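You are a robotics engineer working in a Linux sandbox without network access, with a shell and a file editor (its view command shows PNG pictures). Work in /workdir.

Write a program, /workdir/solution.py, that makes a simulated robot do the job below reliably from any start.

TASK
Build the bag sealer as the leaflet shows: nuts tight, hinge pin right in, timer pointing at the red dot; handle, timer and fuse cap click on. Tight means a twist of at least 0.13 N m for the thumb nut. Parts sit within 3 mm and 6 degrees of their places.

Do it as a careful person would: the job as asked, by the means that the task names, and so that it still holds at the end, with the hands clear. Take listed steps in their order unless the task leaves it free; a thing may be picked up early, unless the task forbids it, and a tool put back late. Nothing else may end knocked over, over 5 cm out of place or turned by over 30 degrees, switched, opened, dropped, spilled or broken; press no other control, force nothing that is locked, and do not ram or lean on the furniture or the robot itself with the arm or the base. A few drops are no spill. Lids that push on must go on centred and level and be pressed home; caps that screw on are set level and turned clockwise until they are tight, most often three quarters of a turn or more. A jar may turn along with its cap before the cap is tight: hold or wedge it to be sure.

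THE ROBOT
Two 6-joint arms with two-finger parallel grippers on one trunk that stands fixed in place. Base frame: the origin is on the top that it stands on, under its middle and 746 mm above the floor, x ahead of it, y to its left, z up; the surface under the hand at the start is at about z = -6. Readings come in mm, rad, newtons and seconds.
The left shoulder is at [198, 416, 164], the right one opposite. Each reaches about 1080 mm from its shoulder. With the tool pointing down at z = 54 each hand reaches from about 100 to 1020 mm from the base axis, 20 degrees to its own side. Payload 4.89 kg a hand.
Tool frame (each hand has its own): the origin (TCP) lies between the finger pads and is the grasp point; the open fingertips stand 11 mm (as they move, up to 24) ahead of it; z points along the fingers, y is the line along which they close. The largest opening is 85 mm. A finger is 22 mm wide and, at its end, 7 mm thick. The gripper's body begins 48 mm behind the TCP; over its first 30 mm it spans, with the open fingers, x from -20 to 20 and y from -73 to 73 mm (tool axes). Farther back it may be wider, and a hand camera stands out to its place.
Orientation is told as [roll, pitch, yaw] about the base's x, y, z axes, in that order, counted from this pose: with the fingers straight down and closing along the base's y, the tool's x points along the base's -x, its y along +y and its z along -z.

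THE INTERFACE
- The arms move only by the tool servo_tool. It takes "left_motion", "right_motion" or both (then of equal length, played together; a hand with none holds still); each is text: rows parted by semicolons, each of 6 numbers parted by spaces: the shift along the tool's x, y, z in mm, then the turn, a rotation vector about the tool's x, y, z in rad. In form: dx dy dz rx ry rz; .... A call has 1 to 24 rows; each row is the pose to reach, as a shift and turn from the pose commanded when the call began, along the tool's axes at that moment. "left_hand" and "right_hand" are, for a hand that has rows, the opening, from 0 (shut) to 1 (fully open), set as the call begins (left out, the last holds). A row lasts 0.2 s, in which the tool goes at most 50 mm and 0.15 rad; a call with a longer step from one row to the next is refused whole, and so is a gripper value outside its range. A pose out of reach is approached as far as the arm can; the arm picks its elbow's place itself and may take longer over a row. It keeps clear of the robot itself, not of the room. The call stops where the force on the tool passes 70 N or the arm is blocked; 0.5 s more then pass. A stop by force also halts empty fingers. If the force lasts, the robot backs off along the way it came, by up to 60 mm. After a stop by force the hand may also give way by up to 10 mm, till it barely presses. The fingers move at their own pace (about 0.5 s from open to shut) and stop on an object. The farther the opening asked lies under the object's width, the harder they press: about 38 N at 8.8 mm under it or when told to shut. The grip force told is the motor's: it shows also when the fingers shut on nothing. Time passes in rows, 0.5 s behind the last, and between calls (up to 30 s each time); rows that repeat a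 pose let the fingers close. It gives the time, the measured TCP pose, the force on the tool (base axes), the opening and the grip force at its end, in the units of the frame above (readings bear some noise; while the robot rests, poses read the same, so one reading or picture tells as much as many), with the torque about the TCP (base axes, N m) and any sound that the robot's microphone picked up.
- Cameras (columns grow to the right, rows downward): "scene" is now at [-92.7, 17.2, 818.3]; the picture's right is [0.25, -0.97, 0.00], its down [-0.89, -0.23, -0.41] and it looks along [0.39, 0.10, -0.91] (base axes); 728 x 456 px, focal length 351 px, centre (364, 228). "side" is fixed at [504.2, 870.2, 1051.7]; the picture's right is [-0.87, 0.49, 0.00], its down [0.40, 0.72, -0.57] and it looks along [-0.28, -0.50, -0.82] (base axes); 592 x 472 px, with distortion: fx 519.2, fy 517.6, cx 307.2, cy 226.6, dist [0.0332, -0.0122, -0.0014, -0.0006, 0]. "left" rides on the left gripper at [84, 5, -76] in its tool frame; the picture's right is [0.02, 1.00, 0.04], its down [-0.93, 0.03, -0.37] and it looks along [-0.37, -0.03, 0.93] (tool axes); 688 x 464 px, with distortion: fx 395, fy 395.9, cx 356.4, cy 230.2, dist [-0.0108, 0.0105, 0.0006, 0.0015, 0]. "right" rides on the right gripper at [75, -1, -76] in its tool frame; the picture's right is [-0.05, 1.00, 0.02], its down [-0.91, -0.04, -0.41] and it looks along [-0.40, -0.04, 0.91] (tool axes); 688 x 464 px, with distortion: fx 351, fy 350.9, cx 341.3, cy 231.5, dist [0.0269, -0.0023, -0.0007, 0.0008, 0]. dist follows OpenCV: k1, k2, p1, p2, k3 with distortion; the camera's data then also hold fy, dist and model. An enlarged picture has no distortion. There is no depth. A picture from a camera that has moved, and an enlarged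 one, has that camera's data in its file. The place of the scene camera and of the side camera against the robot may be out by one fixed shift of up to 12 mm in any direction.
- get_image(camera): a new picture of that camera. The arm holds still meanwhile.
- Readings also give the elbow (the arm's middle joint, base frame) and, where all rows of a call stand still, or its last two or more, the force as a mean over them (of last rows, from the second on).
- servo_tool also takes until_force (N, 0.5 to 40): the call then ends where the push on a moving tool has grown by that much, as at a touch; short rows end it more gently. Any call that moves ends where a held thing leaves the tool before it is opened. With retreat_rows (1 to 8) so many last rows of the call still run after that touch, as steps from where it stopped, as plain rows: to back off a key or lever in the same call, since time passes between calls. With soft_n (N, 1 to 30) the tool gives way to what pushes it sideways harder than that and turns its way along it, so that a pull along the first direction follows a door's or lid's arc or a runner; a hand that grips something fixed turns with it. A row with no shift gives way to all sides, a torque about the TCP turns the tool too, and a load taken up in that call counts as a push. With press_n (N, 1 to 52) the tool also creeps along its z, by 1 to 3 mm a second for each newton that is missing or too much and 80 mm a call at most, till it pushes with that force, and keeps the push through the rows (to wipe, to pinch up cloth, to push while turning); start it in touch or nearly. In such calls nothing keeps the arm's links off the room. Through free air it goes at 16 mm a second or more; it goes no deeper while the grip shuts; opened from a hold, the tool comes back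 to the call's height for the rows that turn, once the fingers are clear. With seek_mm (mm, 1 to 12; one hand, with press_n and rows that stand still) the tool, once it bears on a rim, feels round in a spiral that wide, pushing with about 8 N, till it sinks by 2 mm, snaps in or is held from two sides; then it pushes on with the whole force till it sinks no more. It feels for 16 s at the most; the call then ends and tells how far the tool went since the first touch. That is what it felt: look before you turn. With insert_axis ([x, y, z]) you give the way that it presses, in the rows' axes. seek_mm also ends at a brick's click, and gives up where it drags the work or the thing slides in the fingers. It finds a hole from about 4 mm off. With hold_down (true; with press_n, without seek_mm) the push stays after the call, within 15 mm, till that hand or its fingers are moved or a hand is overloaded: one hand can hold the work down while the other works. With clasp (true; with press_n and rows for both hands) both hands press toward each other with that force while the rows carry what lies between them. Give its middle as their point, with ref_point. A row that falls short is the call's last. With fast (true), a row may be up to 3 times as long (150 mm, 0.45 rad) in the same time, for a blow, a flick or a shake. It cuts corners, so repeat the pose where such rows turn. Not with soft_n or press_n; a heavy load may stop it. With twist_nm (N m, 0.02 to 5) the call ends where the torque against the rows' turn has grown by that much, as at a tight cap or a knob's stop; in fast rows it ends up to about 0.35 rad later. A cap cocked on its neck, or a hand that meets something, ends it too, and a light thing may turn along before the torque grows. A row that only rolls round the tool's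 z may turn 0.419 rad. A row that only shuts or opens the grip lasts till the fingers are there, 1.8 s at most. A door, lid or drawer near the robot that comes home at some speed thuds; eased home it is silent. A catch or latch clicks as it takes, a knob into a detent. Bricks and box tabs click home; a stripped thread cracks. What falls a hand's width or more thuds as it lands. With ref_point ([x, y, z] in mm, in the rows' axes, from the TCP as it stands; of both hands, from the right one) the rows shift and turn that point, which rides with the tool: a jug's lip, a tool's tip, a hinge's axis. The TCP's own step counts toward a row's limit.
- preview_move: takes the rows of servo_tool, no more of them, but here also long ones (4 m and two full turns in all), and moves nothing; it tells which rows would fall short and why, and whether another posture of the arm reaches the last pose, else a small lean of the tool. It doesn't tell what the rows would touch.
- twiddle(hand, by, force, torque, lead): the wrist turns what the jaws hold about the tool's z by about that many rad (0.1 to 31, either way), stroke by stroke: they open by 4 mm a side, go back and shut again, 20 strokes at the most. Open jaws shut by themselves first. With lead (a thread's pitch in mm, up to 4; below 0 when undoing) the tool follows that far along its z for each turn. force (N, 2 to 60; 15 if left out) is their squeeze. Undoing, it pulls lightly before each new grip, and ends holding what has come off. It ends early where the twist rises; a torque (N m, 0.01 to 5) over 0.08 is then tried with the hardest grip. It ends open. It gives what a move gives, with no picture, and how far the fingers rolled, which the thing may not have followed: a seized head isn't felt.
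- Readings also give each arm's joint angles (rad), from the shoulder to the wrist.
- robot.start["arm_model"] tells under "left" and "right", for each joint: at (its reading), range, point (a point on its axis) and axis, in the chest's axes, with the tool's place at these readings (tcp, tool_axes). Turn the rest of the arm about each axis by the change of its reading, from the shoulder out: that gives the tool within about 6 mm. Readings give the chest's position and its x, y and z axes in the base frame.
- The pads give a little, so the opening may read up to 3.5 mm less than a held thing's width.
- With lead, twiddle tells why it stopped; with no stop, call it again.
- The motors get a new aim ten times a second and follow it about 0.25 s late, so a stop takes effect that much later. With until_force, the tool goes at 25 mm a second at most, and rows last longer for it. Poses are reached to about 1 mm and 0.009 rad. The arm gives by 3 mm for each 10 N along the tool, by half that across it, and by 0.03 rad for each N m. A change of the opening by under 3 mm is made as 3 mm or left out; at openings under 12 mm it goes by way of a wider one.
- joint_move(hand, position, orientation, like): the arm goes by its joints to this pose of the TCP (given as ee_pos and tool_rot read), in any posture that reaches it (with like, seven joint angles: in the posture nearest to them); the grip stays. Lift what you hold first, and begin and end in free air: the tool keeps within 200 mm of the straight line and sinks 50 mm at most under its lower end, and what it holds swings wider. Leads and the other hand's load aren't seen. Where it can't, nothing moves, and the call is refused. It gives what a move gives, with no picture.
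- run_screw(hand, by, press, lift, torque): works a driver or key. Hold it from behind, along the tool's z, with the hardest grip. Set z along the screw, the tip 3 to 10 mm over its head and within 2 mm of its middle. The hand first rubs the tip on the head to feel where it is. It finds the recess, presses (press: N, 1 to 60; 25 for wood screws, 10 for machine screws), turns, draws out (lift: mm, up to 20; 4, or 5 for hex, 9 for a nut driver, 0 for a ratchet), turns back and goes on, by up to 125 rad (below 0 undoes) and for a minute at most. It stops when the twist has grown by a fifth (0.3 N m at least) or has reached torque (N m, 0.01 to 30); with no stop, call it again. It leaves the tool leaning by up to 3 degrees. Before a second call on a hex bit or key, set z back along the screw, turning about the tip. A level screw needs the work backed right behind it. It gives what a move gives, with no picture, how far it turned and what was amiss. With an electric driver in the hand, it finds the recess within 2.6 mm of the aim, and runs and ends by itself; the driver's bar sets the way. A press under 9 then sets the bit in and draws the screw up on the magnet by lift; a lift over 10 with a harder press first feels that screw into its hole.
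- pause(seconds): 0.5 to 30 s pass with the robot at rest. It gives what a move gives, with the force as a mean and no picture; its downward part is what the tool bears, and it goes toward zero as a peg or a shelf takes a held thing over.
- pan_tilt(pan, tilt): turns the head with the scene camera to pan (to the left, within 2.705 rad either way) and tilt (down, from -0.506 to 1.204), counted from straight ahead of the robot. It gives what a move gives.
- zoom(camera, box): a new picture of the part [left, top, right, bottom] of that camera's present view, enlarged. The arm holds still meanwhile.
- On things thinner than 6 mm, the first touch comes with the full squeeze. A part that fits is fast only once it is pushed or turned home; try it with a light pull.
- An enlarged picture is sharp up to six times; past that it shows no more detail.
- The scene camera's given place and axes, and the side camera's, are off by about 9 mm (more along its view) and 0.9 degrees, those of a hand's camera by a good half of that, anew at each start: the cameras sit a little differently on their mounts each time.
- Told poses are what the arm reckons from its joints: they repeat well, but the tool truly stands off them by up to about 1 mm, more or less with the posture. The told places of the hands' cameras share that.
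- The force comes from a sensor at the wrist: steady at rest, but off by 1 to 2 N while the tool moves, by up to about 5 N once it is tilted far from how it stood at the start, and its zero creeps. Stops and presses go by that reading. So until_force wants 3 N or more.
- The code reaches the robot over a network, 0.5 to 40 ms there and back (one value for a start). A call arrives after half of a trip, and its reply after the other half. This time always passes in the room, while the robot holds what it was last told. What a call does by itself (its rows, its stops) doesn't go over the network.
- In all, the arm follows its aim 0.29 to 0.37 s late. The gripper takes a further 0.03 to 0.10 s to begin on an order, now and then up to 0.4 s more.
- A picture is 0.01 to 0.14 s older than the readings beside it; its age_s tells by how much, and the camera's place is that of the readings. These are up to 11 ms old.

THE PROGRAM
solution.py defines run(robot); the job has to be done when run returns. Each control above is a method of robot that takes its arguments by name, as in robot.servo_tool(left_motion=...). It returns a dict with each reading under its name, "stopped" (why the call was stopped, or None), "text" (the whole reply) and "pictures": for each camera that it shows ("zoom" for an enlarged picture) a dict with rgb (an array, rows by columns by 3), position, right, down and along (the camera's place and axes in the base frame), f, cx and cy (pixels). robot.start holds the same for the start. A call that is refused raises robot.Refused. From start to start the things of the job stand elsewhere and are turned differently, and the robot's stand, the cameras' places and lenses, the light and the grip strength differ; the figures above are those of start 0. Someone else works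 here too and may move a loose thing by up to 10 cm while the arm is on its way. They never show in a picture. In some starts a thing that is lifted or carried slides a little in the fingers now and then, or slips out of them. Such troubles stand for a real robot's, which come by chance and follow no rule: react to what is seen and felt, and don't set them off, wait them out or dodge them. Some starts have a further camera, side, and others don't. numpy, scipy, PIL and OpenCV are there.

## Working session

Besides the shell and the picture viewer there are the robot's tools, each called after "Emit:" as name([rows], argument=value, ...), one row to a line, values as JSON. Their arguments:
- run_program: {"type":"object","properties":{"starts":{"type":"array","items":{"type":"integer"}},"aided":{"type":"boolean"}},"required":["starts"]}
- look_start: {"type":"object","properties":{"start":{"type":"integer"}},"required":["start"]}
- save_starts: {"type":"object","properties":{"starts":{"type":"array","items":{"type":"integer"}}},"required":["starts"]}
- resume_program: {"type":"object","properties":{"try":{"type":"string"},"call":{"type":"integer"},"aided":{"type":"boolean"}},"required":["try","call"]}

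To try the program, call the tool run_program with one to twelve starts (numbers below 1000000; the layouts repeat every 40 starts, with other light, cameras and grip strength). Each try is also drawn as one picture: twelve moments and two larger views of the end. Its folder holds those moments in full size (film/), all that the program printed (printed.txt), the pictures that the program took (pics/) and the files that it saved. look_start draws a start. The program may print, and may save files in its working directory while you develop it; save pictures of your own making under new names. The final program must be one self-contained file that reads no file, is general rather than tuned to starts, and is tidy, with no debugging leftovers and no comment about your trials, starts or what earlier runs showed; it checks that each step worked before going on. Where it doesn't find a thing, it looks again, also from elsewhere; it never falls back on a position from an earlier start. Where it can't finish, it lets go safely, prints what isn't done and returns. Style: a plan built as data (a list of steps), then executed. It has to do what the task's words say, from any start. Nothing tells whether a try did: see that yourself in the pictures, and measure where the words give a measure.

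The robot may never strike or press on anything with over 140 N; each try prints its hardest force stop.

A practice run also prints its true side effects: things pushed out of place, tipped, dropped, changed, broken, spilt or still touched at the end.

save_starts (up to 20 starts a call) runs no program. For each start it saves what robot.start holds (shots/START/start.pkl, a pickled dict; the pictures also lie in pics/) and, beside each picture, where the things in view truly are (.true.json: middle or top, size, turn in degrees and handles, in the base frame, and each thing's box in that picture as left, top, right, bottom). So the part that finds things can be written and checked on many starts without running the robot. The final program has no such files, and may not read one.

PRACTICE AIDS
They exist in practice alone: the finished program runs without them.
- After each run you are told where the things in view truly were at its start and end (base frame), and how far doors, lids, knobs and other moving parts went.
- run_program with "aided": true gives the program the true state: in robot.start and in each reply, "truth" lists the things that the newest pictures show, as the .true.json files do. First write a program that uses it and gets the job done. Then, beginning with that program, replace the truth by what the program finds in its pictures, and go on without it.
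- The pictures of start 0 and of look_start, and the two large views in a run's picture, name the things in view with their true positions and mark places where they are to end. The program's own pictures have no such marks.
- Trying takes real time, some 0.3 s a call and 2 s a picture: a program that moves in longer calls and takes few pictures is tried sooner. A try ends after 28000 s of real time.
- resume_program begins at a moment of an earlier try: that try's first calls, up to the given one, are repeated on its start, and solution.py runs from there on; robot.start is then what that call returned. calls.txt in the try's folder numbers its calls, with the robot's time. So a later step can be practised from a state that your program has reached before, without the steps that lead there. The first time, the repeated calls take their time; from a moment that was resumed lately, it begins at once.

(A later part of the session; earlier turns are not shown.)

View /tmp/m.png

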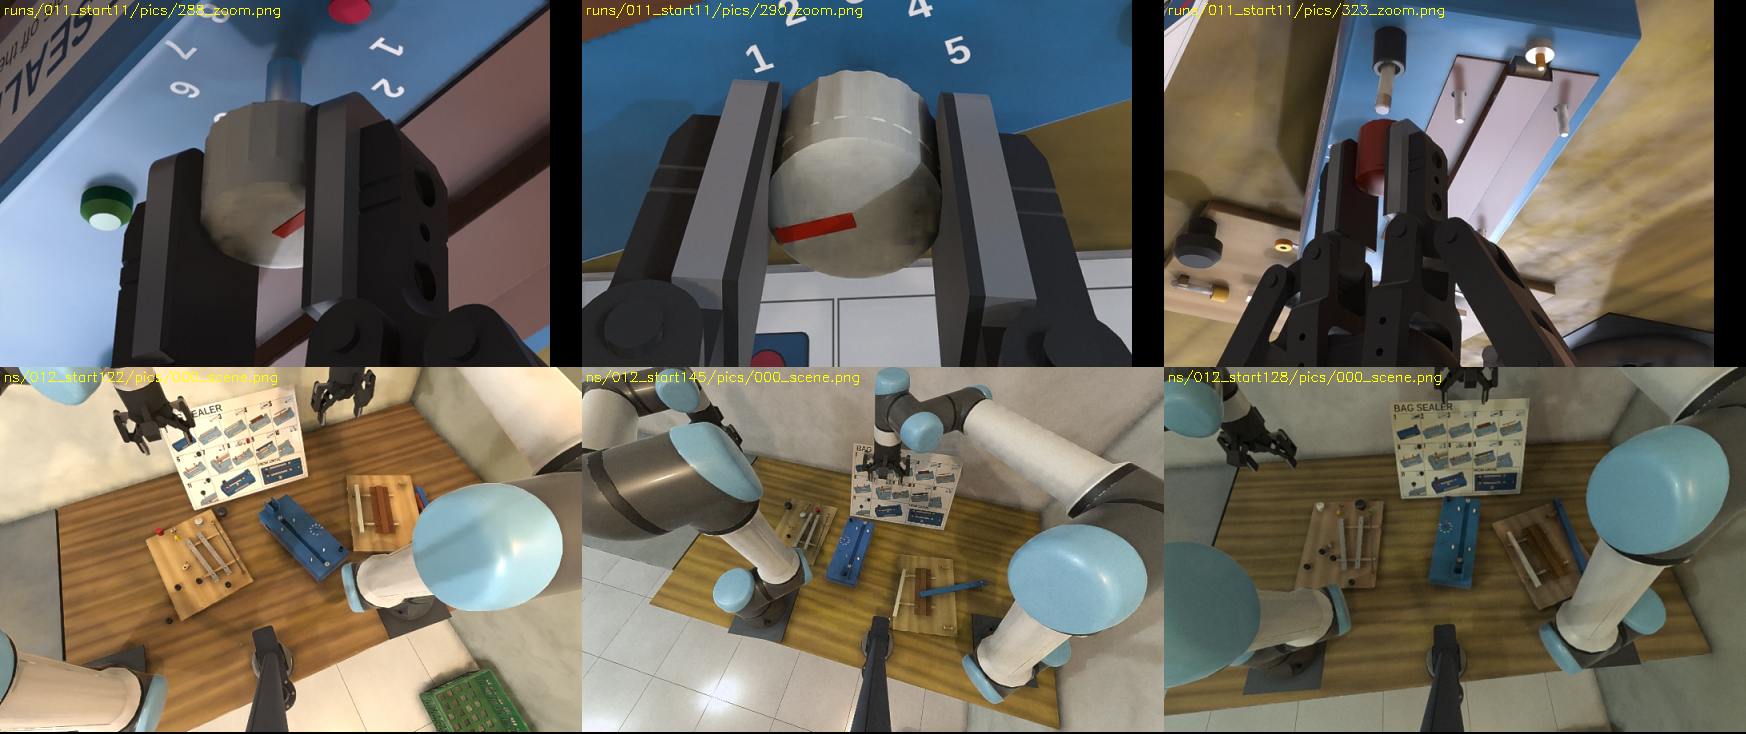

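```bash
cd /workdir && ls -la . src dev && wc -l src/*.py
```

```text
.:
total 120
drwxr-xr-x 10 agent agent  4096 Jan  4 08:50 .
drwxr-xr-x 22 root  root   4096 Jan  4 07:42 ..
drwxr-xr-x  2 agent agent  4096 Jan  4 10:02 __pycache__
drwxr-xr-x  2 agent agent  4096 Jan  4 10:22 dev
drwxr-xr-x  3 agent agent  4096 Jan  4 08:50 old
drwxr-xr-x  2 agent agent  4096 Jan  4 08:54 pics
drwxr-xr-x 36 agent agent  4096 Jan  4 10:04 runs
drwxr-xr-x 48 agent agent  4096 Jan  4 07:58 shots
-rw-r--r--  1 agent agent 80635 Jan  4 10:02 solution.py
drwxr-xr-x  2 agent agent  4096 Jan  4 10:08 src
drwxr-xr-x  3 agent agent  4096 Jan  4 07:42 start0

dev:
total 208
drwxr-xr-x  2 agent agent 4096 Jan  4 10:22 .
drwxr-xr-x 10 agent agent 4096 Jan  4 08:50 ..
-rw-r--r--  1 agent agent  830 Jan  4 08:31 cal1.pkl
-rw-r--r--  1 agent agent  830 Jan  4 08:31 cal18.pkl
-rw-r--r--  1 agent agent  830 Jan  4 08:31 cal6.pkl
-rw-r--r--  1 agent agent  830 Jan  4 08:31 cal9.pkl
-rw-r--r--  1 agent agent 1913 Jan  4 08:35 dbg.py
-rw-r--r--  1 agent agent 2373 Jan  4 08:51 env.py
-rw-r--r--  1 agent agent 1619 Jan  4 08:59 fake.py
-rwxr-xr-x  1 agent agent  443 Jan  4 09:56 lg.sh
-rw-r--r--  1 agent agent 1972 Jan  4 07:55 lib0.py
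-rw-r--r--  1 agent agent 4652 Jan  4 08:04 meas.py
-rwxr-xr-x  1 agent agent  219 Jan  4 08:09 mk.sh
-rw-r--r--  1 agent agent  742 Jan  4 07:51 mont.py
-rw-r--r--  1 agent agent  433 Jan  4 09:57 pm.py
-rw-r--r--  1 agent agent 1278 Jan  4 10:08 sv.py
-rw-r--r--  1 agent agent  975 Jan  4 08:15 t10.py
-rw-r--r--  1 agent agent  876 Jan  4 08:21 t11.py
-rw-r--r--  1 agent agent 2008 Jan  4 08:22 t12.py
-rw-r--r--  1 agent agent 2418 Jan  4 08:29 t13.py
-rw-r--r--  1 agent agent 2317 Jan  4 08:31 t14.py
-rw-r--r--  1 agent agent 3460 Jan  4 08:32 t15.py
-rw-r--r--  1 agent agent  548 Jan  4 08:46 t16.py
-rw-r--r--  1 agent agent  377 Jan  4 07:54 t2.py
-rw-r--r--  1 agent agent  595 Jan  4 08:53 t20.py
-rw-r--r--  1 agent agent 1701 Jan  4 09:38 t21.py
-rw-r--r--  1 agent agent 1684 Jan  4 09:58 t22.py
-rw-r--r--  1 agent agent  269 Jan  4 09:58 t23.py
-rw-r--r--  1 agent agent 1282 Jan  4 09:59 t24.py
-rw-r--r--  1 agent agent 1577 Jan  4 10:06 t25.py
-rw-r--r--  1 agent agent  542 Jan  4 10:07 t26.py
-rw-r--r--  1 agent agent 2087 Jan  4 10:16 t27.py
-rw-r--r--  1 agent agent  416 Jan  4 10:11 t28.py
-rw-r--r--  1 agent agent  708 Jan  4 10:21 t29.py
-rw-r--r--  1 agent agent  941 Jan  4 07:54 t3.py
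-rw-r--r--  1 agent agent  465 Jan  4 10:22 t30.py
-rw-r--r--  1 agent agent  984 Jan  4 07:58 t4.py
-rw-r--r--  1 agent agent  966 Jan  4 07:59 t5.py
-rw-r--r--  1 agent agent 2320 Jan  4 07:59 t6.py
-rw-r--r--  1 agent agent 1254 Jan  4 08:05 t7.py
-rw-r--r--  1 agent agent  738 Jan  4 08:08 t8.py
-rw-r--r--  1 agent agent 1726 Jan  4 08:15 t9.py
-rw-r--r--  1 agent agent 1067 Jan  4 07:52 truth.py
-rw-r--r--  1 agent agent  822 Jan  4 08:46 x_fine.py
-rw-r--r--  1 agent agent 2764 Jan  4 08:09 x_gather.py
-rw-r--r--  1 agent agent 8749 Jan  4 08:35 x_phys.py
-rw-r--r--  1 agent agent 5166 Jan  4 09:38 x_phys2.py
-rw-r--r--  1 agent agent  623 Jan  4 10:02 x_survey.py

src:
total 108
drwxr-xr-x  2 agent agent  4096 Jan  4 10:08 .
drwxr-xr-x 10 agent agent  4096 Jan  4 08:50 ..
-rw-r--r--  1 agent agent  3183 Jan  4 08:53 a_geometry.py
-rw-r--r--  1 agent agent  5347 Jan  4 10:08 b_shapes.py
-rw-r--r--  1 agent agent  9708 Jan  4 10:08 c_views.py
-rw-r--r--  1 agent agent  3399 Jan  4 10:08 d_parts.py
-rw-r--r--  1 agent agent  6860 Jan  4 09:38 e_arms.py
-rw-r--r--  1 agent agent 15002 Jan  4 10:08 f_rig.py
-rw-r--r--  1 agent agent  7923 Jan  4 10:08 g_bench.py
-rw-r--r--  1 agent agent  7244 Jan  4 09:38 h_calibrate.py
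-rw-r--r--  1 agent agent  2589 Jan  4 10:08 i_measure.py
-rw-r--r--  1 agent agent  8601 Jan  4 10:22 i_search.py
-rw-r--r--  1 agent agent  7458 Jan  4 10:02 j_grasp.py
-rw-r--r--  1 agent agent  6948 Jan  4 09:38 k_fit.py
  128 src/a_geometry.py
  123 src/b_shapes.py
  207 src/c_views.py
   70 src/d_parts.py
  132 src/e_arms.py
  286 src/f_rig.py
  170 src/g_bench.py
  134 src/h_calibrate.py
   48 src/i_measure.py
  149 src/i_search.py
  153 src/j_grasp.py
  124 src/k_fit.py
 1724 total
```

```bash
cd /workdir && cat src/a_geometry.py src/b_shapes.py src/c_views.py
```

```text
"""Builds the bag sealer of the leaflet with two arms and their hand cameras.

Parts are found by colour, then placed exactly by fitting edge models to the pictures.
Lengths are in mm, angles in rad; a pose is a 4 x 4 matrix in the base frame.
"""
import itertools
from dataclasses import dataclass, field
from functools import cached_property, lru_cache

import cv2
import numpy as np
from scipy import ndimage
from scipy.optimize import least_squares
from scipy.spatial import ConvexHull
from scipy.spatial.transform import Rotation

PI = np.pi
EX, EY, EZ = np.eye(3)
HANDS = ("left", "right")
OTHER = {"left": "right", "right": "left"}


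class Trouble(Exception):
    """A step has not worked; the message tells what was seen or felt."""


# ---------------------------------------------------------------- geometry

def unit(v):
    v = np.asarray(v, float)
    return v / np.maximum(np.linalg.norm(v, axis=-1, keepdims=True), 1e-9)


def norm(v):
    return np.linalg.norm(v, axis=-1)


def wrap(angle, period=2 * PI):
    return (angle + period / 2) % period - period / 2


def shift(x=0.0, y=0.0, z=0.0):
    pose = np.eye(4)
    pose[:3, 3] = x, y, z
    return pose


def turn(vector):
    pose = np.eye(4)
    pose[:3, :3] = cv2.Rodrigues(np.asarray(vector, float))[0]
    return pose


def level(place, yaw=0.0):
    return shift(*place) @ turn(yaw * EZ)


def frame(place, x_axis, z_axis):
    """The pose with this z axis whose x axis is as near to x_axis as can be."""
    z = unit(z_axis)
    y = unit(np.cross(z, x_axis))
    pose = shift(*place)
    pose[:3, :3] = np.c_[np.cross(y, z), y, z]
    return pose


def inverse(pose):
    back = np.eye(4)
    back[:3, :3] = pose[:3, :3].T
    back[:3, 3] = -pose[:3, :3].T @ pose[:3, 3]
    return back


def apply(pose, points):
    return np.asarray(points, float) @ pose[:3, :3].T + pose[:3, 3]


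def place_of(pose):
    return pose[:3, 3].copy()


def yaw_of(pose):
    return float(np.arctan2(pose[1, 0], pose[0, 0]))


def turn_of(pose):
    return Rotation.from_matrix(pose[:3, :3]).as_rotvec()


def heading(yaw):
    return np.array([np.cos(yaw), np.sin(yaw), 0.0])


def turned_about(pose, point, vector):
    return shift(*point) @ turn(vector) @ shift(*-np.asarray(point)) @ pose


def offset(pose, goal):
    """The shift and the turn, in base axes, that lead from the pose to the goal."""
    return np.r_[place_of(goal) - place_of(pose), turn_of(goal @ inverse(pose))]


def nudged(pose, step):
    return shift(*step[:3]) @ turned_about(pose, place_of(pose), step[3:])


def raised(pose, height):
    return shift(z=height) @ pose


def resized(pose, scale):
    return shift(*(scale - 1) * place_of(pose)) @ pose


def angle_between(a, b):
    return float(np.arccos(np.clip(unit(a) @ unit(b), -1, 1)))


def swung(pose, point, way, new_way):
    """The pose turned about the point by the least that makes the one direction the other."""
    return turned_about(pose, point, unit(np.cross(way, new_way)) * angle_between(way, new_way))


DOWN = np.diag([-1.0, 1.0, -1.0, 1.0])


def tool_pose(place, yaw=0.0, pitch=0.0, roll=0.0):
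    return level(place, yaw) @ turn(pitch * EY) @ turn(roll * EX) @ DOWN
# ---------------------------------------------------------------- shapes

def circle(centre, axis, radius, count):
    """Points on a circle, and the directions from its centre to them."""
    u = unit(np.cross(axis, EX if abs(axis[0]) < 0.9 else EY))
    angle = (np.arange(count) + 0.5) * 2 * PI / count
    out = np.outer(np.cos(angle), u) + np.outer(np.sin(angle), np.cross(axis, u))
    return centre + radius * out, out


def hidden(solids, eye, points, slack=0.25):
    """Which points lie behind one of the convex solids, seen from the eye."""
    gone = np.zeros(len(points), bool)
    rays = points - eye
    for planes in solids:
        start = planes[:, :3] @ eye + planes[:, 3] + slack
        rate = rays @ planes[:, :3].T
        rate[np.abs(rate) < 1e-9] = 1e-9
        cross = -start / rate
        enter = np.where(rate < 0, cross, 0.0).max(1)
        leave = np.where(rate > 0, cross, 1.0).min(1)
        gone |= enter < leave
    return gone


def sagged(points, sag):
    """The points of a limp part that hangs down by sag at 67 mm to both sides of its middle."""
    x = points[:, 0]
    reach = np.maximum(np.abs(x) - 8, 0) / 59
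    return points - np.c_[np.sign(x) * 0.01 * sag ** 2 * reach ** 2, 0 * x, sag * reach ** 1.5]


class Shape:
    """Edges and convex solids of a thing, in its own frame."""

    def __init__(self, limp=False):
        self.lines, self.rings, self.cones = [], [], []
        self.solids, self.corners, self.limp = [], [], limp

    def solid(self, points):
        self.corners += list(points)
        self.solids.append(np.unique(np.round(ConvexHull(points).equations, 5), axis=0))
        return self

    def outline(self, points, closed=True):
        points = np.array(points, float)
        pairs = list(zip(points, np.roll(points, -1, 0)))
        self.lines += pairs if closed else pairs[:-1]
        return self

    def rectangle(self, xs, ys, z):
        return self.outline([(xs[i], ys[j], z) for i, j in ((0, 0), (1, 0), (1, 1), (0, 1))])

    def prism(self, xs, section):
        """A convex section (y, z) drawn out along x."""
        ends = [np.array([(x, y, z) for y, z in section], float) for x in xs]
        self.outline(ends[0]).outline(ends[1])
        self.lines += list(zip(*ends))
        return self.solid(np.vstack(ends))

    def box(self, xs, ys, zs):
        return self.prism(xs, [(ys[i], zs[j]) for i, j in ((0, 0), (1, 0), (1, 1), (0, 1))])

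    def ring(self, centre, radius, axis=EZ):
        self.rings.append((np.array(centre, float), axis, radius))
        return self

    def lathe(self, x, y, profile):
        """A convex profile (radius, z) turned about an upright axis."""
        rims = [(np.array([x, y, z], float), radius) for radius, z in profile]
        for centre, radius in rims:
            self.ring(centre, radius)
        self.cones += [low + high for low, high in zip(rims, rims[1:])]
        return self.solid(np.vstack([circle(c, EZ, r, 16)[0] for c, r in rims]))

    def scaled(self, k):
        shape = Shape(self.limp)
        shape.lines = [(k * a, k * b) for a, b in self.lines]
        shape.rings = [(k * centre, axis, k * radius) for centre, axis, radius in self.rings]
        shape.cones = [tuple(k * value for value in cone) for cone in self.cones]
        shape.solids = [planes * (1, 1, 1, k) for planes in self.solids]
        shape.corners = k * np.array(self.corners)
        return shape

    @cached_property
    def middle(self):
        return (np.min(self.corners, 0) + np.max(self.corners, 0)) / 2

    @cached_property
    def radius(self):
        return norm(self.corners - self.middle).max()

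    def distance(self, points):
        """About how far the points, given in the shape's frame, are outside its solids."""
        return np.min([(points @ planes[:, :3].T + planes[:, 3]).max(-1) for planes in self.solids], 0)

    def balls(self):
        """A row of balls (x, y, z, radius) that covers the shape."""
        size = np.ptp(self.corners, axis=0)
        way = np.eye(3)[size.argmax()] * max(size.max() - np.median(size), 0) / 2
        radius = max(norm(np.sort(size)[:2]) / 2, 8) + 2
        return np.linspace([*self.middle - way, radius], [*self.middle + way, radius], int(size.max() / radius) + 1)

    def edges(self, eye, spacing):
        """Points on all edges and outlines as seen from the eye, and their directions."""
        lines = list(self.lines)
        for low, r0, high, r1 in self.cones:
            away = (eye - low)[:2]
            lean = (r0 + (r1 - r0) * (eye[2] - low[2]) / (high[2] - low[2])) / max(norm(away), 1e-6)
            if abs(lean) < 1:
                for side in (-1, 1):
                    out = heading(np.arctan2(away[1], away[0]) + side * np.arccos(lean))
                    lines.append((low + r0 * out, high + r1 * out))
        points, ways = [], []
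        for a, b in lines:
            count = int(round(norm(b - a) / spacing))
            points.append(a + np.outer((np.arange(count) + 0.5) / max(count, 1), b - a))
            ways.append(np.tile(unit(b - a), (count, 1)))
        for centre, axis, radius in self.rings:
            rim, out = circle(centre, axis, radius, max(10, int(2 * PI * radius / spacing)))
            points.append(rim)
            ways.append(np.cross(axis, out))
        return np.vstack(points), np.vstack(ways)
# ---------------------------------------------------------------- pictures

def tip_depth(gap):
    """How far the fingertips stand ahead of the TCP at this opening."""
    return 24.3 - 57.0 * (1 - np.sqrt(1 - ((gap / 2 - 5.6) / 57.0) ** 2))


def finger_boxes(gap):
    """The ranges in the tool's x, y and z that the fingers fill at this opening."""
    tip = tip_depth(gap)
    return [np.array([(-half, half), sorted((side * (gap / 2 + inner), side * (gap / 2 + outer))), (tip - top, tip - low)])
            for side in (-1, 1)
            for half, inner, outer, top, low in ((11, 0, 7.2, 38, 0), (8, 6, 14, 38, 9), (20, 1, 32, 75, 38))]


def finger_shape(gap, margin):
    shape = Shape()
    for box in finger_boxes(gap):
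        shape.solid(list(itertools.product(*box + (-margin, margin))))
    return shape


def behind_ball(rays, lengths, centre, radius):
    along = rays @ centre
    return (along > -radius) & (along < lengths + radius) & (centre @ centre - along ** 2 < radius ** 2)


def in_sight(eye, points, blinds, balls=()):
    """Which points are hidden from the eye neither by a blind (shape, pose) nor by a ball."""
    rays, lengths = unit(points - eye), norm(points - eye)
    seen = np.ones(len(points), bool)
    for ball in balls:
        seen &= ~behind_ball(rays, lengths, ball[:3] - eye, ball[3])
    for shape, pose in blinds:
        near = seen & behind_ball(rays, lengths, apply(pose, shape.middle) - eye, shape.radius)
        if near.any():
            back = inverse(pose)
            seen[near] = ~hidden(shape.solids, apply(back, eye), apply(back, points[near]))
    return seen


def sample(image, pixels):
    """The image's colours at these (column, row) places, in an array of the same layout."""
    flat = pixels.reshape(-1, 2).astype(np.float32)
    count = len(flat)
    grid = np.resize(flat, (count // 512 + 1, 512, 2))
    seen = cv2.remap(image, grid, None, cv2.INTER_LINEAR, borderMode=cv2.BORDER_REPLICATE)
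    return seen.reshape(-1, *image.shape[2:])[:count].reshape(*pixels.shape[:-1], *image.shape[2:])


class Lens:
    """A camera's pinhole data, and the corrections of its told place: at its arm's base and at its own seat."""

    def __init__(self, picture):
        self.focal = np.array([picture["f"], picture.get("fy", picture["f"])], float)
        self.centre = np.array([picture["cx"], picture["cy"]], float)
        self.size = np.array(picture["rgb"].shape[1::-1])
        self.base, self.error = np.eye(4), np.eye(4)


def told_pose(picture):
    pose = shift(*picture["position"])
    left, _, right = np.linalg.svd(np.c_[picture["right"], picture["down"], picture["along"]])
    pose[:3, :3] = left @ right
    return pose


class View:
    """One picture, free of distortion, with its camera and the things that block its sight."""

    def __init__(self, picture, lens, blinds=(), balls=()):
        own = Lens(picture)
        self.focal, self.centre, self.size = own.focal, own.centre - 0.5, own.size
        self.told, self.blinds = told_pose(picture), list(blinds)
        self.pose = lens.base @ self.told @ lens.error
        self.balls = balls
        self.rgb = np.ascontiguousarray(picture["rgb"])
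        if "dist" in picture:
            matrix = np.diag([*self.focal, 1.0])
            matrix[:2, 2] = self.centre
            maps = cv2.initUndistortRectifyMap(matrix, np.array(picture["dist"], float), None, matrix,
                                               tuple(self.size), cv2.CV_32FC1)
            self.rgb = cv2.remap(self.rgb, *maps, cv2.INTER_CUBIC, borderMode=cv2.BORDER_REPLICATE)
        self.blurred = {}

    @property
    def eye(self):
        return place_of(self.pose)

    def tones(self, blur):
        """The colours, smoothed over about so many pixels."""
        blur = 0.7 * 2 ** max(0, round(float(np.log2(blur / 0.7))))
        if blur not in self.blurred:
            self.blurred[blur] = cv2.GaussianBlur(self.rgb.astype(np.float32), (0, 0), blur)
        return self.blurred[blur]

    def project(self, points):
        local = apply(inverse(self.pose), points)
        return self.centre + self.focal * local[..., :2] / np.maximum(local[..., 2:], 1.0)

    def inside(self, points, margin=3):
        pixels = self.project(points)
        return ((pixels >= margin) & (pixels <= self.size - 1 - margin)).all(-1)

    def sees(self, points, blinds=()):
        seen = self.inside(points)
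        seen[seen] = in_sight(self.eye, points[seen], self.blinds + list(blinds), self.balls)
        return seen

    def on_level(self, pixels, z):
        """Where the rays through these pixels meet the height z."""
        flat = (np.asarray(pixels, float) - self.centre) / self.focal
        rays = np.concatenate([flat, np.ones_like(flat[..., :1])], -1) @ self.pose[:3, :3].T
        return self.eye + rays * (z - self.eye[2]) / rays[..., 2:]

    def grain(self, point):
        """The size of a pixel at this point."""
        return norm(point - self.eye) / self.focal[0]


# ---------------------------------------------------------------- edge fitting

def find_marks(view, shape, fit, reach, spacing, blinds):
    """Points on the model's edges that are in sight, each with the three strongest picture edges near it.

    An edge is told by the normal of the plane through it and the eye, and by its strength from 0 to 1.
    """
    eye, own_eye = view.eye, apply(inverse(fit.pose), view.eye)
    local, ways = shape.edges(own_eye, spacing)
    points = apply(fit.pose, sagged(local, fit.sag))
    seen = view.sees(points, blinds) & ~hidden(shape.solids, own_eye, local)
    if seen.sum() < 4:
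        return None
    local, points = local[seen], points[seen]
    ways = unit(apply(fit.pose, sagged(local + ways[seen], fit.sag)) - points)
    grain = view.grain(points.mean(0))
    step = max(0.7 * grain, reach / 12)
    offsets = np.arange(-np.ceil(reach / step) - 2, np.ceil(reach / step) + 3) * step
    across = unit(np.cross(points - eye, ways))
    along = np.array([-1, 0, 1])[:, None, None, None] * min(1.5 * step, 0.6) * ways[:, None]
    lines = points[:, None] + offsets[:, None] * across[:, None]
    colours = sample(view.tones(0.8 * step / grain), view.project(lines + along)).mean(0)
    slope = norm(colours[:, 2:] - colours[:, :-2])
    before, here, after = slope[:, :-2], slope[:, 1:-1], slope[:, 2:]
    contrast = here / (np.sqrt(norm(colours[:, 2:-2]) + 30))
    peaks = np.where((here > before) & (here >= after), contrast, 0.0)
    best = np.argsort(-peaks, 1)[:, :3]
    fine = 0.5 * (before - after) / np.minimum(before - 2 * here + after, -1e-6)
    where = np.take_along_axis(offsets[2:-2] + np.clip(fine, -0.5, 0.5) * step, best, 1)
    peaks = np.take_along_axis(peaks, best, 1)
    strength = peaks ** 3 / (peaks ** 3 + 0.6 ** 3) * np.sqrt(peaks / np.maximum(peaks[:, :1], 1e-6))
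    hits = points[:, None] + where[..., None] * across[:, None]
    normals = unit(np.cross(hits - eye, ways[:, None]))
    return local, normals, strength, np.tile(eye, (len(local), 1)), np.full((len(local), 1), grain)


FREE_MARKS = 60      # marks on one edge err alike, so all together count as about so many at most


@dataclass
class Fit:
    pose: np.ndarray
    score: float = 0.0      # the share of the model's edges that the pictures show
    count: int = 0          # the edge points in sight
    sag: float = 0.0        # by how much the ends of a limp part hang lower than its middle


def fit_edges(shape, pose, views, slack, reaches=(4, 2, 1, 0.5), spacing=1.5, blinds=(), axes=np.eye(3), sag=0.0):
    """Move the model till its edges lie on those of the pictures.

    slack is how far it may be expected to shift along and to turn about the given axes (0: not at all).
    """
    slack = np.r_[slack, 4.0 * shape.limp]
    free, moved, fit = slack > 0, np.zeros(7), Fit(pose, sag=sag)
    for reach in reaches:
        found = [find_marks(view, shape, fit, max(reach, 1.5 * view.grain(place_of(pose))), spacing, blinds) for view in views]
        found = [marks for marks in found if marks]
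        if not found:
            return Fit(pose)
        local, normals, strength, eyes, grain = (np.concatenate(column) for column in zip(*found))
        droop = (normals @ fit.pose[:3, 2] * (sagged(local, 1.0) - local)[:, 2:])[..., None]
        for width in (0.7, 0.5, 0.35, 0.25, 0.25):
            points, pivot = apply(fit.pose, sagged(local, fit.sag)), apply(fit.pose, shape.middle)
            miss = np.einsum("nkj,nj->nk", normals, points - eyes)
            sigma = np.maximum(width * reach, 0.6 * grain)
            belief = strength * np.exp(-0.5 * (miss / sigma) ** 2)
            belief /= belief.sum(1, keepdims=True) + 0.15
            weights = (belief / (1 + belief.sum() / FREE_MARKS) / (2 * sigma) ** 2).ravel()
            rows = np.c_[normals @ axes, np.cross((points - pivot)[:, None], normals) @ axes, droop].reshape(-1, 7)[:, free]
            step = np.zeros(7)
            step[free] = -np.linalg.solve((rows.T * weights) @ rows + np.diag(slack[free] ** -2),
                                          (rows.T * weights) @ miss.ravel() + moved[free] / slack[free] ** 2)
            moved += step
            fit.pose = shift(*axes @ step[:3]) @ turned_about(fit.pose, pivot, axes @ step[3:6])
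            fit.sag += step[6]
        support = (strength * np.exp(-0.5 * (miss / np.maximum(sigma, 0.3)) ** 2)).max(1)
        fit.score, fit.count = float(support.mean()), len(support)
    return fit


def merit(fit):
    """How well the pictures bear a fit out; of two that are borne out alike, the one that explains more is better."""
    return fit.score * fit.count ** 0.3


def best_fit(fits):
    return max(fits, key=merit)
```

```bash
cd /workdir && cat src/d_parts.py src/e_arms.py
```

```text
# ---------------------------------------------------------------- the sealer and its parts
# All sizes are those of a 300 mm body; the pictures tell by how much the real set is smaller or larger.

DECK = 58.0
STUDS = [(-24 + x, 20 + y) for x, y in ((-70, -25), (70, 25), (70, -25), (-70, 25))]


def body_shape(rough):
    """The body; its rounded outer edges serve only for a rough fit."""
    shape = Shape().solid([(i * x, j * y, z) for x, y, z in ((150, 62, 0), (150, 62, 55.5), (147.5, 59.5, DECK))
                           for i in (-1, 1) for j in (-1, 1)])
    if rough:
        shape.rectangle((-149, 149), (-61.2, 61.2), 57).rectangle((-149.7, 149.7), (-61.8, 61.8), 1)
    shape.rectangle((-125.65, 77.65), (11.33, 28.67), DECK)
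    for x, y in STUDS:
        shape.lathe(x, y, [(2.5, DECK), (2.5, 73.2), (1.5, 75)])
    for side in (-1, 1):
        shape.lathe(side * 110 - 24, 20, [(6, DECK), (6, 63)]).lathe(side * 110 - 24, 20, [(2, 63), (2, 68), (1.2, 70)])
        cheek = ((10.5, DECK), (16.5, DECK), (16.5, 103), (13.5, 103), (10.5, 97.7))
        shape.prism((105, 144), [(20 + side * y, z) for y, z in cheek]).ring((125, 20 + side * 16.5, 87), 3.7, EY)
    shape.box((105, 119), (9.5, 30.5), (DECK, 75.8)).box((136.3, 140.3), (9.5, 30.5), (DECK, 90.7))
    shape.lathe(-24, -39, [(3, DECK), (3, 68.2), (2.2, 70.2)]).ring((-44, -39, 58.6), 3.5)
    shape.lathe(31, -44, [(5, DECK), (5, 61.2), (3, 63.3)])
    return shape.lathe(-127, -44, [(6.9, DECK), (6.9, 75)]).ring((-127, -44, 75), 3.6)


BODY, ROUGH_BODY = body_shape(False), body_shape(True)


def strip_shape():
    shape = Shape().box((-103.5, 103.5), (-2.8, 2.8), (0.3, 0.9))
    for x in (-110, 110):
        shape.lathe(x, 0, [(6.85, 0.3), (6.8, 4.7)]).ring((x, 0, 4.9), 2.55)
    return shape


def cover_shape():
    shape = Shape(limp=True).box((-98, 98), (-33, 33), (0, 0.6)).box((-98, 98), (-10.5, 10.5), (0.6, 7))
    for x, y in itertools.product((-70, 70), (-25, 25)):
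        shape.ring((x, y, 0.6), 2.95)
    return shape


def clamp_shape():
    shape = Shape().box((-94.9, 94.9), (-6.9, 6.9), (0, 6))
    for x, z in itertools.product((-70, 70), (0, 6)):
        shape.ring((x, 0, z), 3.1)
    return shape


def arm_shape():
    shape = Shape().box((-140.5, 140.5), (-9.9, 9.9), (10.1, 31.8)).box((-110, 69), (-4.6, 4.6), (0.2, 10.1))
    shape.lathe(-111.5, 0, [(3.4, 31.8), (3.4, 41.8), (2.2, 44)])
    return shape.ring((128.5, -9.9, 21), 3.5, EY).ring((128.5, 9.9, 21), 3.5, EY)


SHAPES = {
    "insulating bar": Shape().box((-100, 100), (-6.8, 6.8), (0.3, 11.7)),
    "heating strip": strip_shape(),
    "non-stick cover": cover_shape(),
    "clamp strip": clamp_shape(),
    "pressure arm": arm_shape(),
    "thumb nut": Shape().lathe(0, 0, [(8.75, 0.1), (8.75, 11.9)]).ring((0, 0, 11.9), 2.9).ring((0, 0, 0.1), 2.9),
    "ceramic fuse": Shape().lathe(0, 0, [(3.05, 0.2), (3.05, 6.4), (3.05, 25.6), (3.05, 31.8)]),
    "timer knob": Shape().lathe(0, 0, [(12.9, 0.2), (12.85, 16.4)]).ring((0, 0, 0.2), 3.4),
    "fuse cap": Shape().lathe(0, 0, [(10.35, 0.2), (10.35, 22.5)]).ring((0, 0, 0.2), 7.6),
    "hinge pin": Shape().lathe(0, 0, [(1.65, 0), (3, 3.1), (3, 38)]).lathe(0, 0, [(7, 38), (7, 51.6)]),
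    "arm handle": Shape().lathe(0, 0, [(10.95, 0.2), (10.95, 12.3)]).ring((0, 0, 0.2), 4.3)
                         .lathe(0, 0, [(10.95, 12.3), (17.95, 16.8), (17.95, 26.8), (13, 31.9)]),
}
# ---------------------------------------------------------------- the arms and the room

ARM_FOOT = np.array([60.0, -420.0, 164.0])      # the right arm's; the left arm is its mirror image
MIRROR = np.diag([1.0, -1.0, 1.0, 1.0])
UPPER_ARM, FOREARM, SIDESTEP, WRIST, HAND = 425.0, 392.0, 134.0, 100.0, 242.0
JOINT_LOW = np.array([-2.9, -1.2, 0.3, -1.0, 0.35, -2.98])
JOINT_HIGH = np.array([2.9, 1.8, 2.75, 4.5, 2.8, 2.98])
MAST = np.array([(0, 0, 30, 58), (0, 0, 95, 45), (60, 0, 105, 32)]
                + [(20 - 0.25 * z, 0, z, 26) for z in range(130, 700, 35)], float)


def mirrored(hand, pose):
    return pose if hand == "right" else MIRROR @ pose @ MIRROR


def joints_for(hand, pose):
    """The six joint angles, elbow up, that give this tool pose; None where it is out of reach."""
    pose = mirrored(hand, pose)
    ahead = pose[:3, 2]
    wrist = place_of(pose) - HAND * ahead - ARM_FOOT
    if norm(wrist[:2]) < SIDESTEP + 30:
        return None
    swing = np.arctan2(wrist[1], wrist[0]) - np.arcsin(SIDESTEP / norm(wrist[:2]))
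    out, side = heading(swing), heading(swing + PI / 2)
    link = unit(np.cross(ahead, side))
    far, high = (wrist - WRIST * link) @ out, (wrist - WRIST * link)[2]
    bend = (far ** 2 + high ** 2 - UPPER_ARM ** 2 - FOREARM ** 2) / (2 * UPPER_ARM * FOREARM)
    elbow = np.arccos(np.clip(bend, -1, 1))
    lift = np.arctan2(far, high) - np.arctan2(FOREARM * np.sin(elbow), UPPER_ARM + FOREARM * bend)
    joints = np.array([swing, lift, elbow, lift + elbow + np.arctan2(link[2], link @ out), np.arccos(ahead @ side),
                       np.arctan2(-np.cross(ahead, link) @ pose[:3, 0], -link @ pose[:3, 0])])
    return joints if ((joints > JOINT_LOW) & (joints < JOINT_HIGH)).all() else None


def arm_chain(joints):
    """The right arm at these joint angles: its links as (from, to, radius), and its tool pose."""
    swing, lift, bend, nod, tilt, roll = joints
    out, side = heading(swing), heading(swing + PI / 2)
    elbow = ARM_FOOT + UPPER_ARM * (np.sin(lift) * out + np.cos(lift) * EZ)
    knuckle = elbow + FOREARM * (np.sin(lift + bend) * out + np.cos(lift + bend) * EZ)
    link = np.cos(nod - lift - bend) * out + np.sin(nod - lift - bend) * EZ
    wrist = knuckle + SIDESTEP * side + WRIST * link
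    ahead = np.cos(tilt) * side + np.sin(tilt) * np.cross(side, link)
    links = [(ARM_FOOT - 140 * EZ, ARM_FOOT + 15 * EZ, 72), (ARM_FOOT, ARM_FOOT + 155 * side, 66),
             (ARM_FOOT + 138 * side, elbow + 138 * side, 50), (elbow + 155 * side, elbow, 68),
             (elbow + 7 * side, knuckle + 7 * side, 44), (knuckle - 12 * side, knuckle + SIDESTEP * side, 48),
             (wrist - 118 * link, wrist, 48), (wrist - 18 * ahead, wrist + 150 * ahead, 46)]
    return links, frame(wrist + HAND * ahead, -np.cos(roll) * link - np.sin(roll) * np.cross(ahead, link), ahead)


def pose_for(hand, joints):
    return mirrored(hand, arm_chain(joints)[1])


NO_BALLS = np.zeros((0, 4))
LINK_BALLS = (4, 4, 9, 4, 9, 4, 3, 5)
TRUNK_BALLS = sum(LINK_BALLS[:3])
HAND_BALLS = sum(LINK_BALLS[:6])


def arm_balls(hand, joints, extras):
    """Balls (x, y, z, radius) that cover the arm, and the extras that are given in the tool's frame."""
    links, tool = arm_chain(joints)
    balls = np.vstack([np.linspace([*a, r], [*b, r], n) for (a, b, r), n in zip(links, LINK_BALLS)])
    if hand == "left":
        balls[:, 1] *= -1
    return np.vstack([balls, np.c_[apply(mirrored(hand, tool), extras[:, :3]), extras[:, 3]]])


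def ball_gap(these, those):
    return (norm(these[:, None, :3] - those[:, :3]) - these[:, None, 3] - those[:, 3]).min()


def solid_gap(balls, planes, pose):
    local = apply(inverse(pose), balls[:, :3])
    return ((local @ planes[:, :3].T + planes[:, 3]).max(1) - balls[:, 3]).min()


TABLE_DEPTH, TABLE_WIDTH = 800.0, 1400.0
LEAFLET = Shape().outline([(0, -210, 5), (0, 210, 5), (170, 210, 263), (170, -210, 263)])
LEAFLET_STAND = Shape().solid([(x, y, z) for y in (-215, 215) for x, z in ((-4, 0), (170, 268), (195, 268), (195, 0))])


def plan_grid(xs, ys, step, z):
    x, y = np.meshgrid(np.arange(*xs, step), np.arange(*ys, step), indexing="ij")
    return np.stack([x, y, np.full(x.shape, float(z))], -1)


def warmth(colours):
    return np.log((colours[..., 0] + 8) / (colours[..., 2] + 8))


def find_table(view):
    """The table's pose, with its origin in the middle of the edge at the back wall."""
    step = 8.0
    grid = plan_grid((-480, 1120), (-1200, 1200), step, -5)
    seen = view.sees(grid).astype(np.float32)
    warm = warmth(sample(view.tones(1), view.project(grid))).astype(np.float32)
    middle = (np.abs(grid[..., 0] - 300) < 300) & (np.abs(grid[..., 1]) < 500)
    around = (np.abs(grid[..., 0] - 330) > 560) | (np.abs(grid[..., 1]) > 900)
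    divide = np.mean([np.median(warm[(seen > 0) & where]) for where in (middle, around)])
    best = (-np.inf, None)
    for yaw in np.radians(np.arange(-26, 26.5, 1.0)):
        pose = level((320, 0, -5), yaw)
        local = plan_grid((-640, 640), (-1040, 1040), step, 0)
        cells = (apply(pose, local) - grid[0, 0])[..., 1::-1] / step
        tone, valid = sample(warm, cells), sample(seen, cells)
        size = int(TABLE_DEPTH / step), int(TABLE_WIDTH / step)
        wood = np.clip(tone - divide, -0.15, 0.15) * valid
        score = 0.25 * np.prod(size) * ndimage.uniform_filter(wood, size, mode="constant")
        for axis in (0, 1):
            rise = np.clip(np.roll(tone, -2, axis) - np.roll(tone, 2, axis), -0.5, 0.5)
            rise *= np.roll(valid, -2, axis) * np.roll(valid, 2, axis)
            rise = ndimage.uniform_filter1d(rise, size[1 - axis], 1 - axis, mode="constant") * size[1 - axis]
            score = score + np.roll(rise, size[axis] // 2, axis) - np.roll(rise, -(size[axis] // 2), axis)
        score[(np.abs(local[..., 0]) > 200) | (np.abs(local[..., 1]) > 300)] = 0
        cell = np.unravel_index(score.argmax(), score.shape)
        if score[cell] > best[0]:
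            best = score[cell], pose @ shift(*local[cell]) @ shift(TABLE_DEPTH / 2)
    return best[1]


def find_leaflet(view, table):
    """The leaflet's pose, with its origin in the middle of its lower edge: a pale sheet on the wood."""
    rim = [((x, y, 5 + 1.52 * x), (0, np.sign(y), 0)) for y in (-210, 210) for x in range(0, 60, 4)]
    rim += [((0, y, 5), (-0.6, 0, -0.8)) for y in range(-200, 201, 10)]
    points, outward = np.array(rim, float).transpose(1, 0, 2)
    poses = [table @ level((x, y, 0), yaw) for x in range(-270, -130, 5) for y in range(-200, 201, 8)
             for yaw in np.radians(np.arange(-7.5, 8, 1.5))]
    pairs = np.array([[apply(pose, points + side * outward) for side in (-5, 7)] for pose in poses])
    pale = np.log(sample(view.tones(0.7), view.project(pairs))[..., 2] + 8)
    return poses[int(np.clip(pale[:, 0] - pale[:, 1], -0.3, 0.8).sum(1).argmax())]
```

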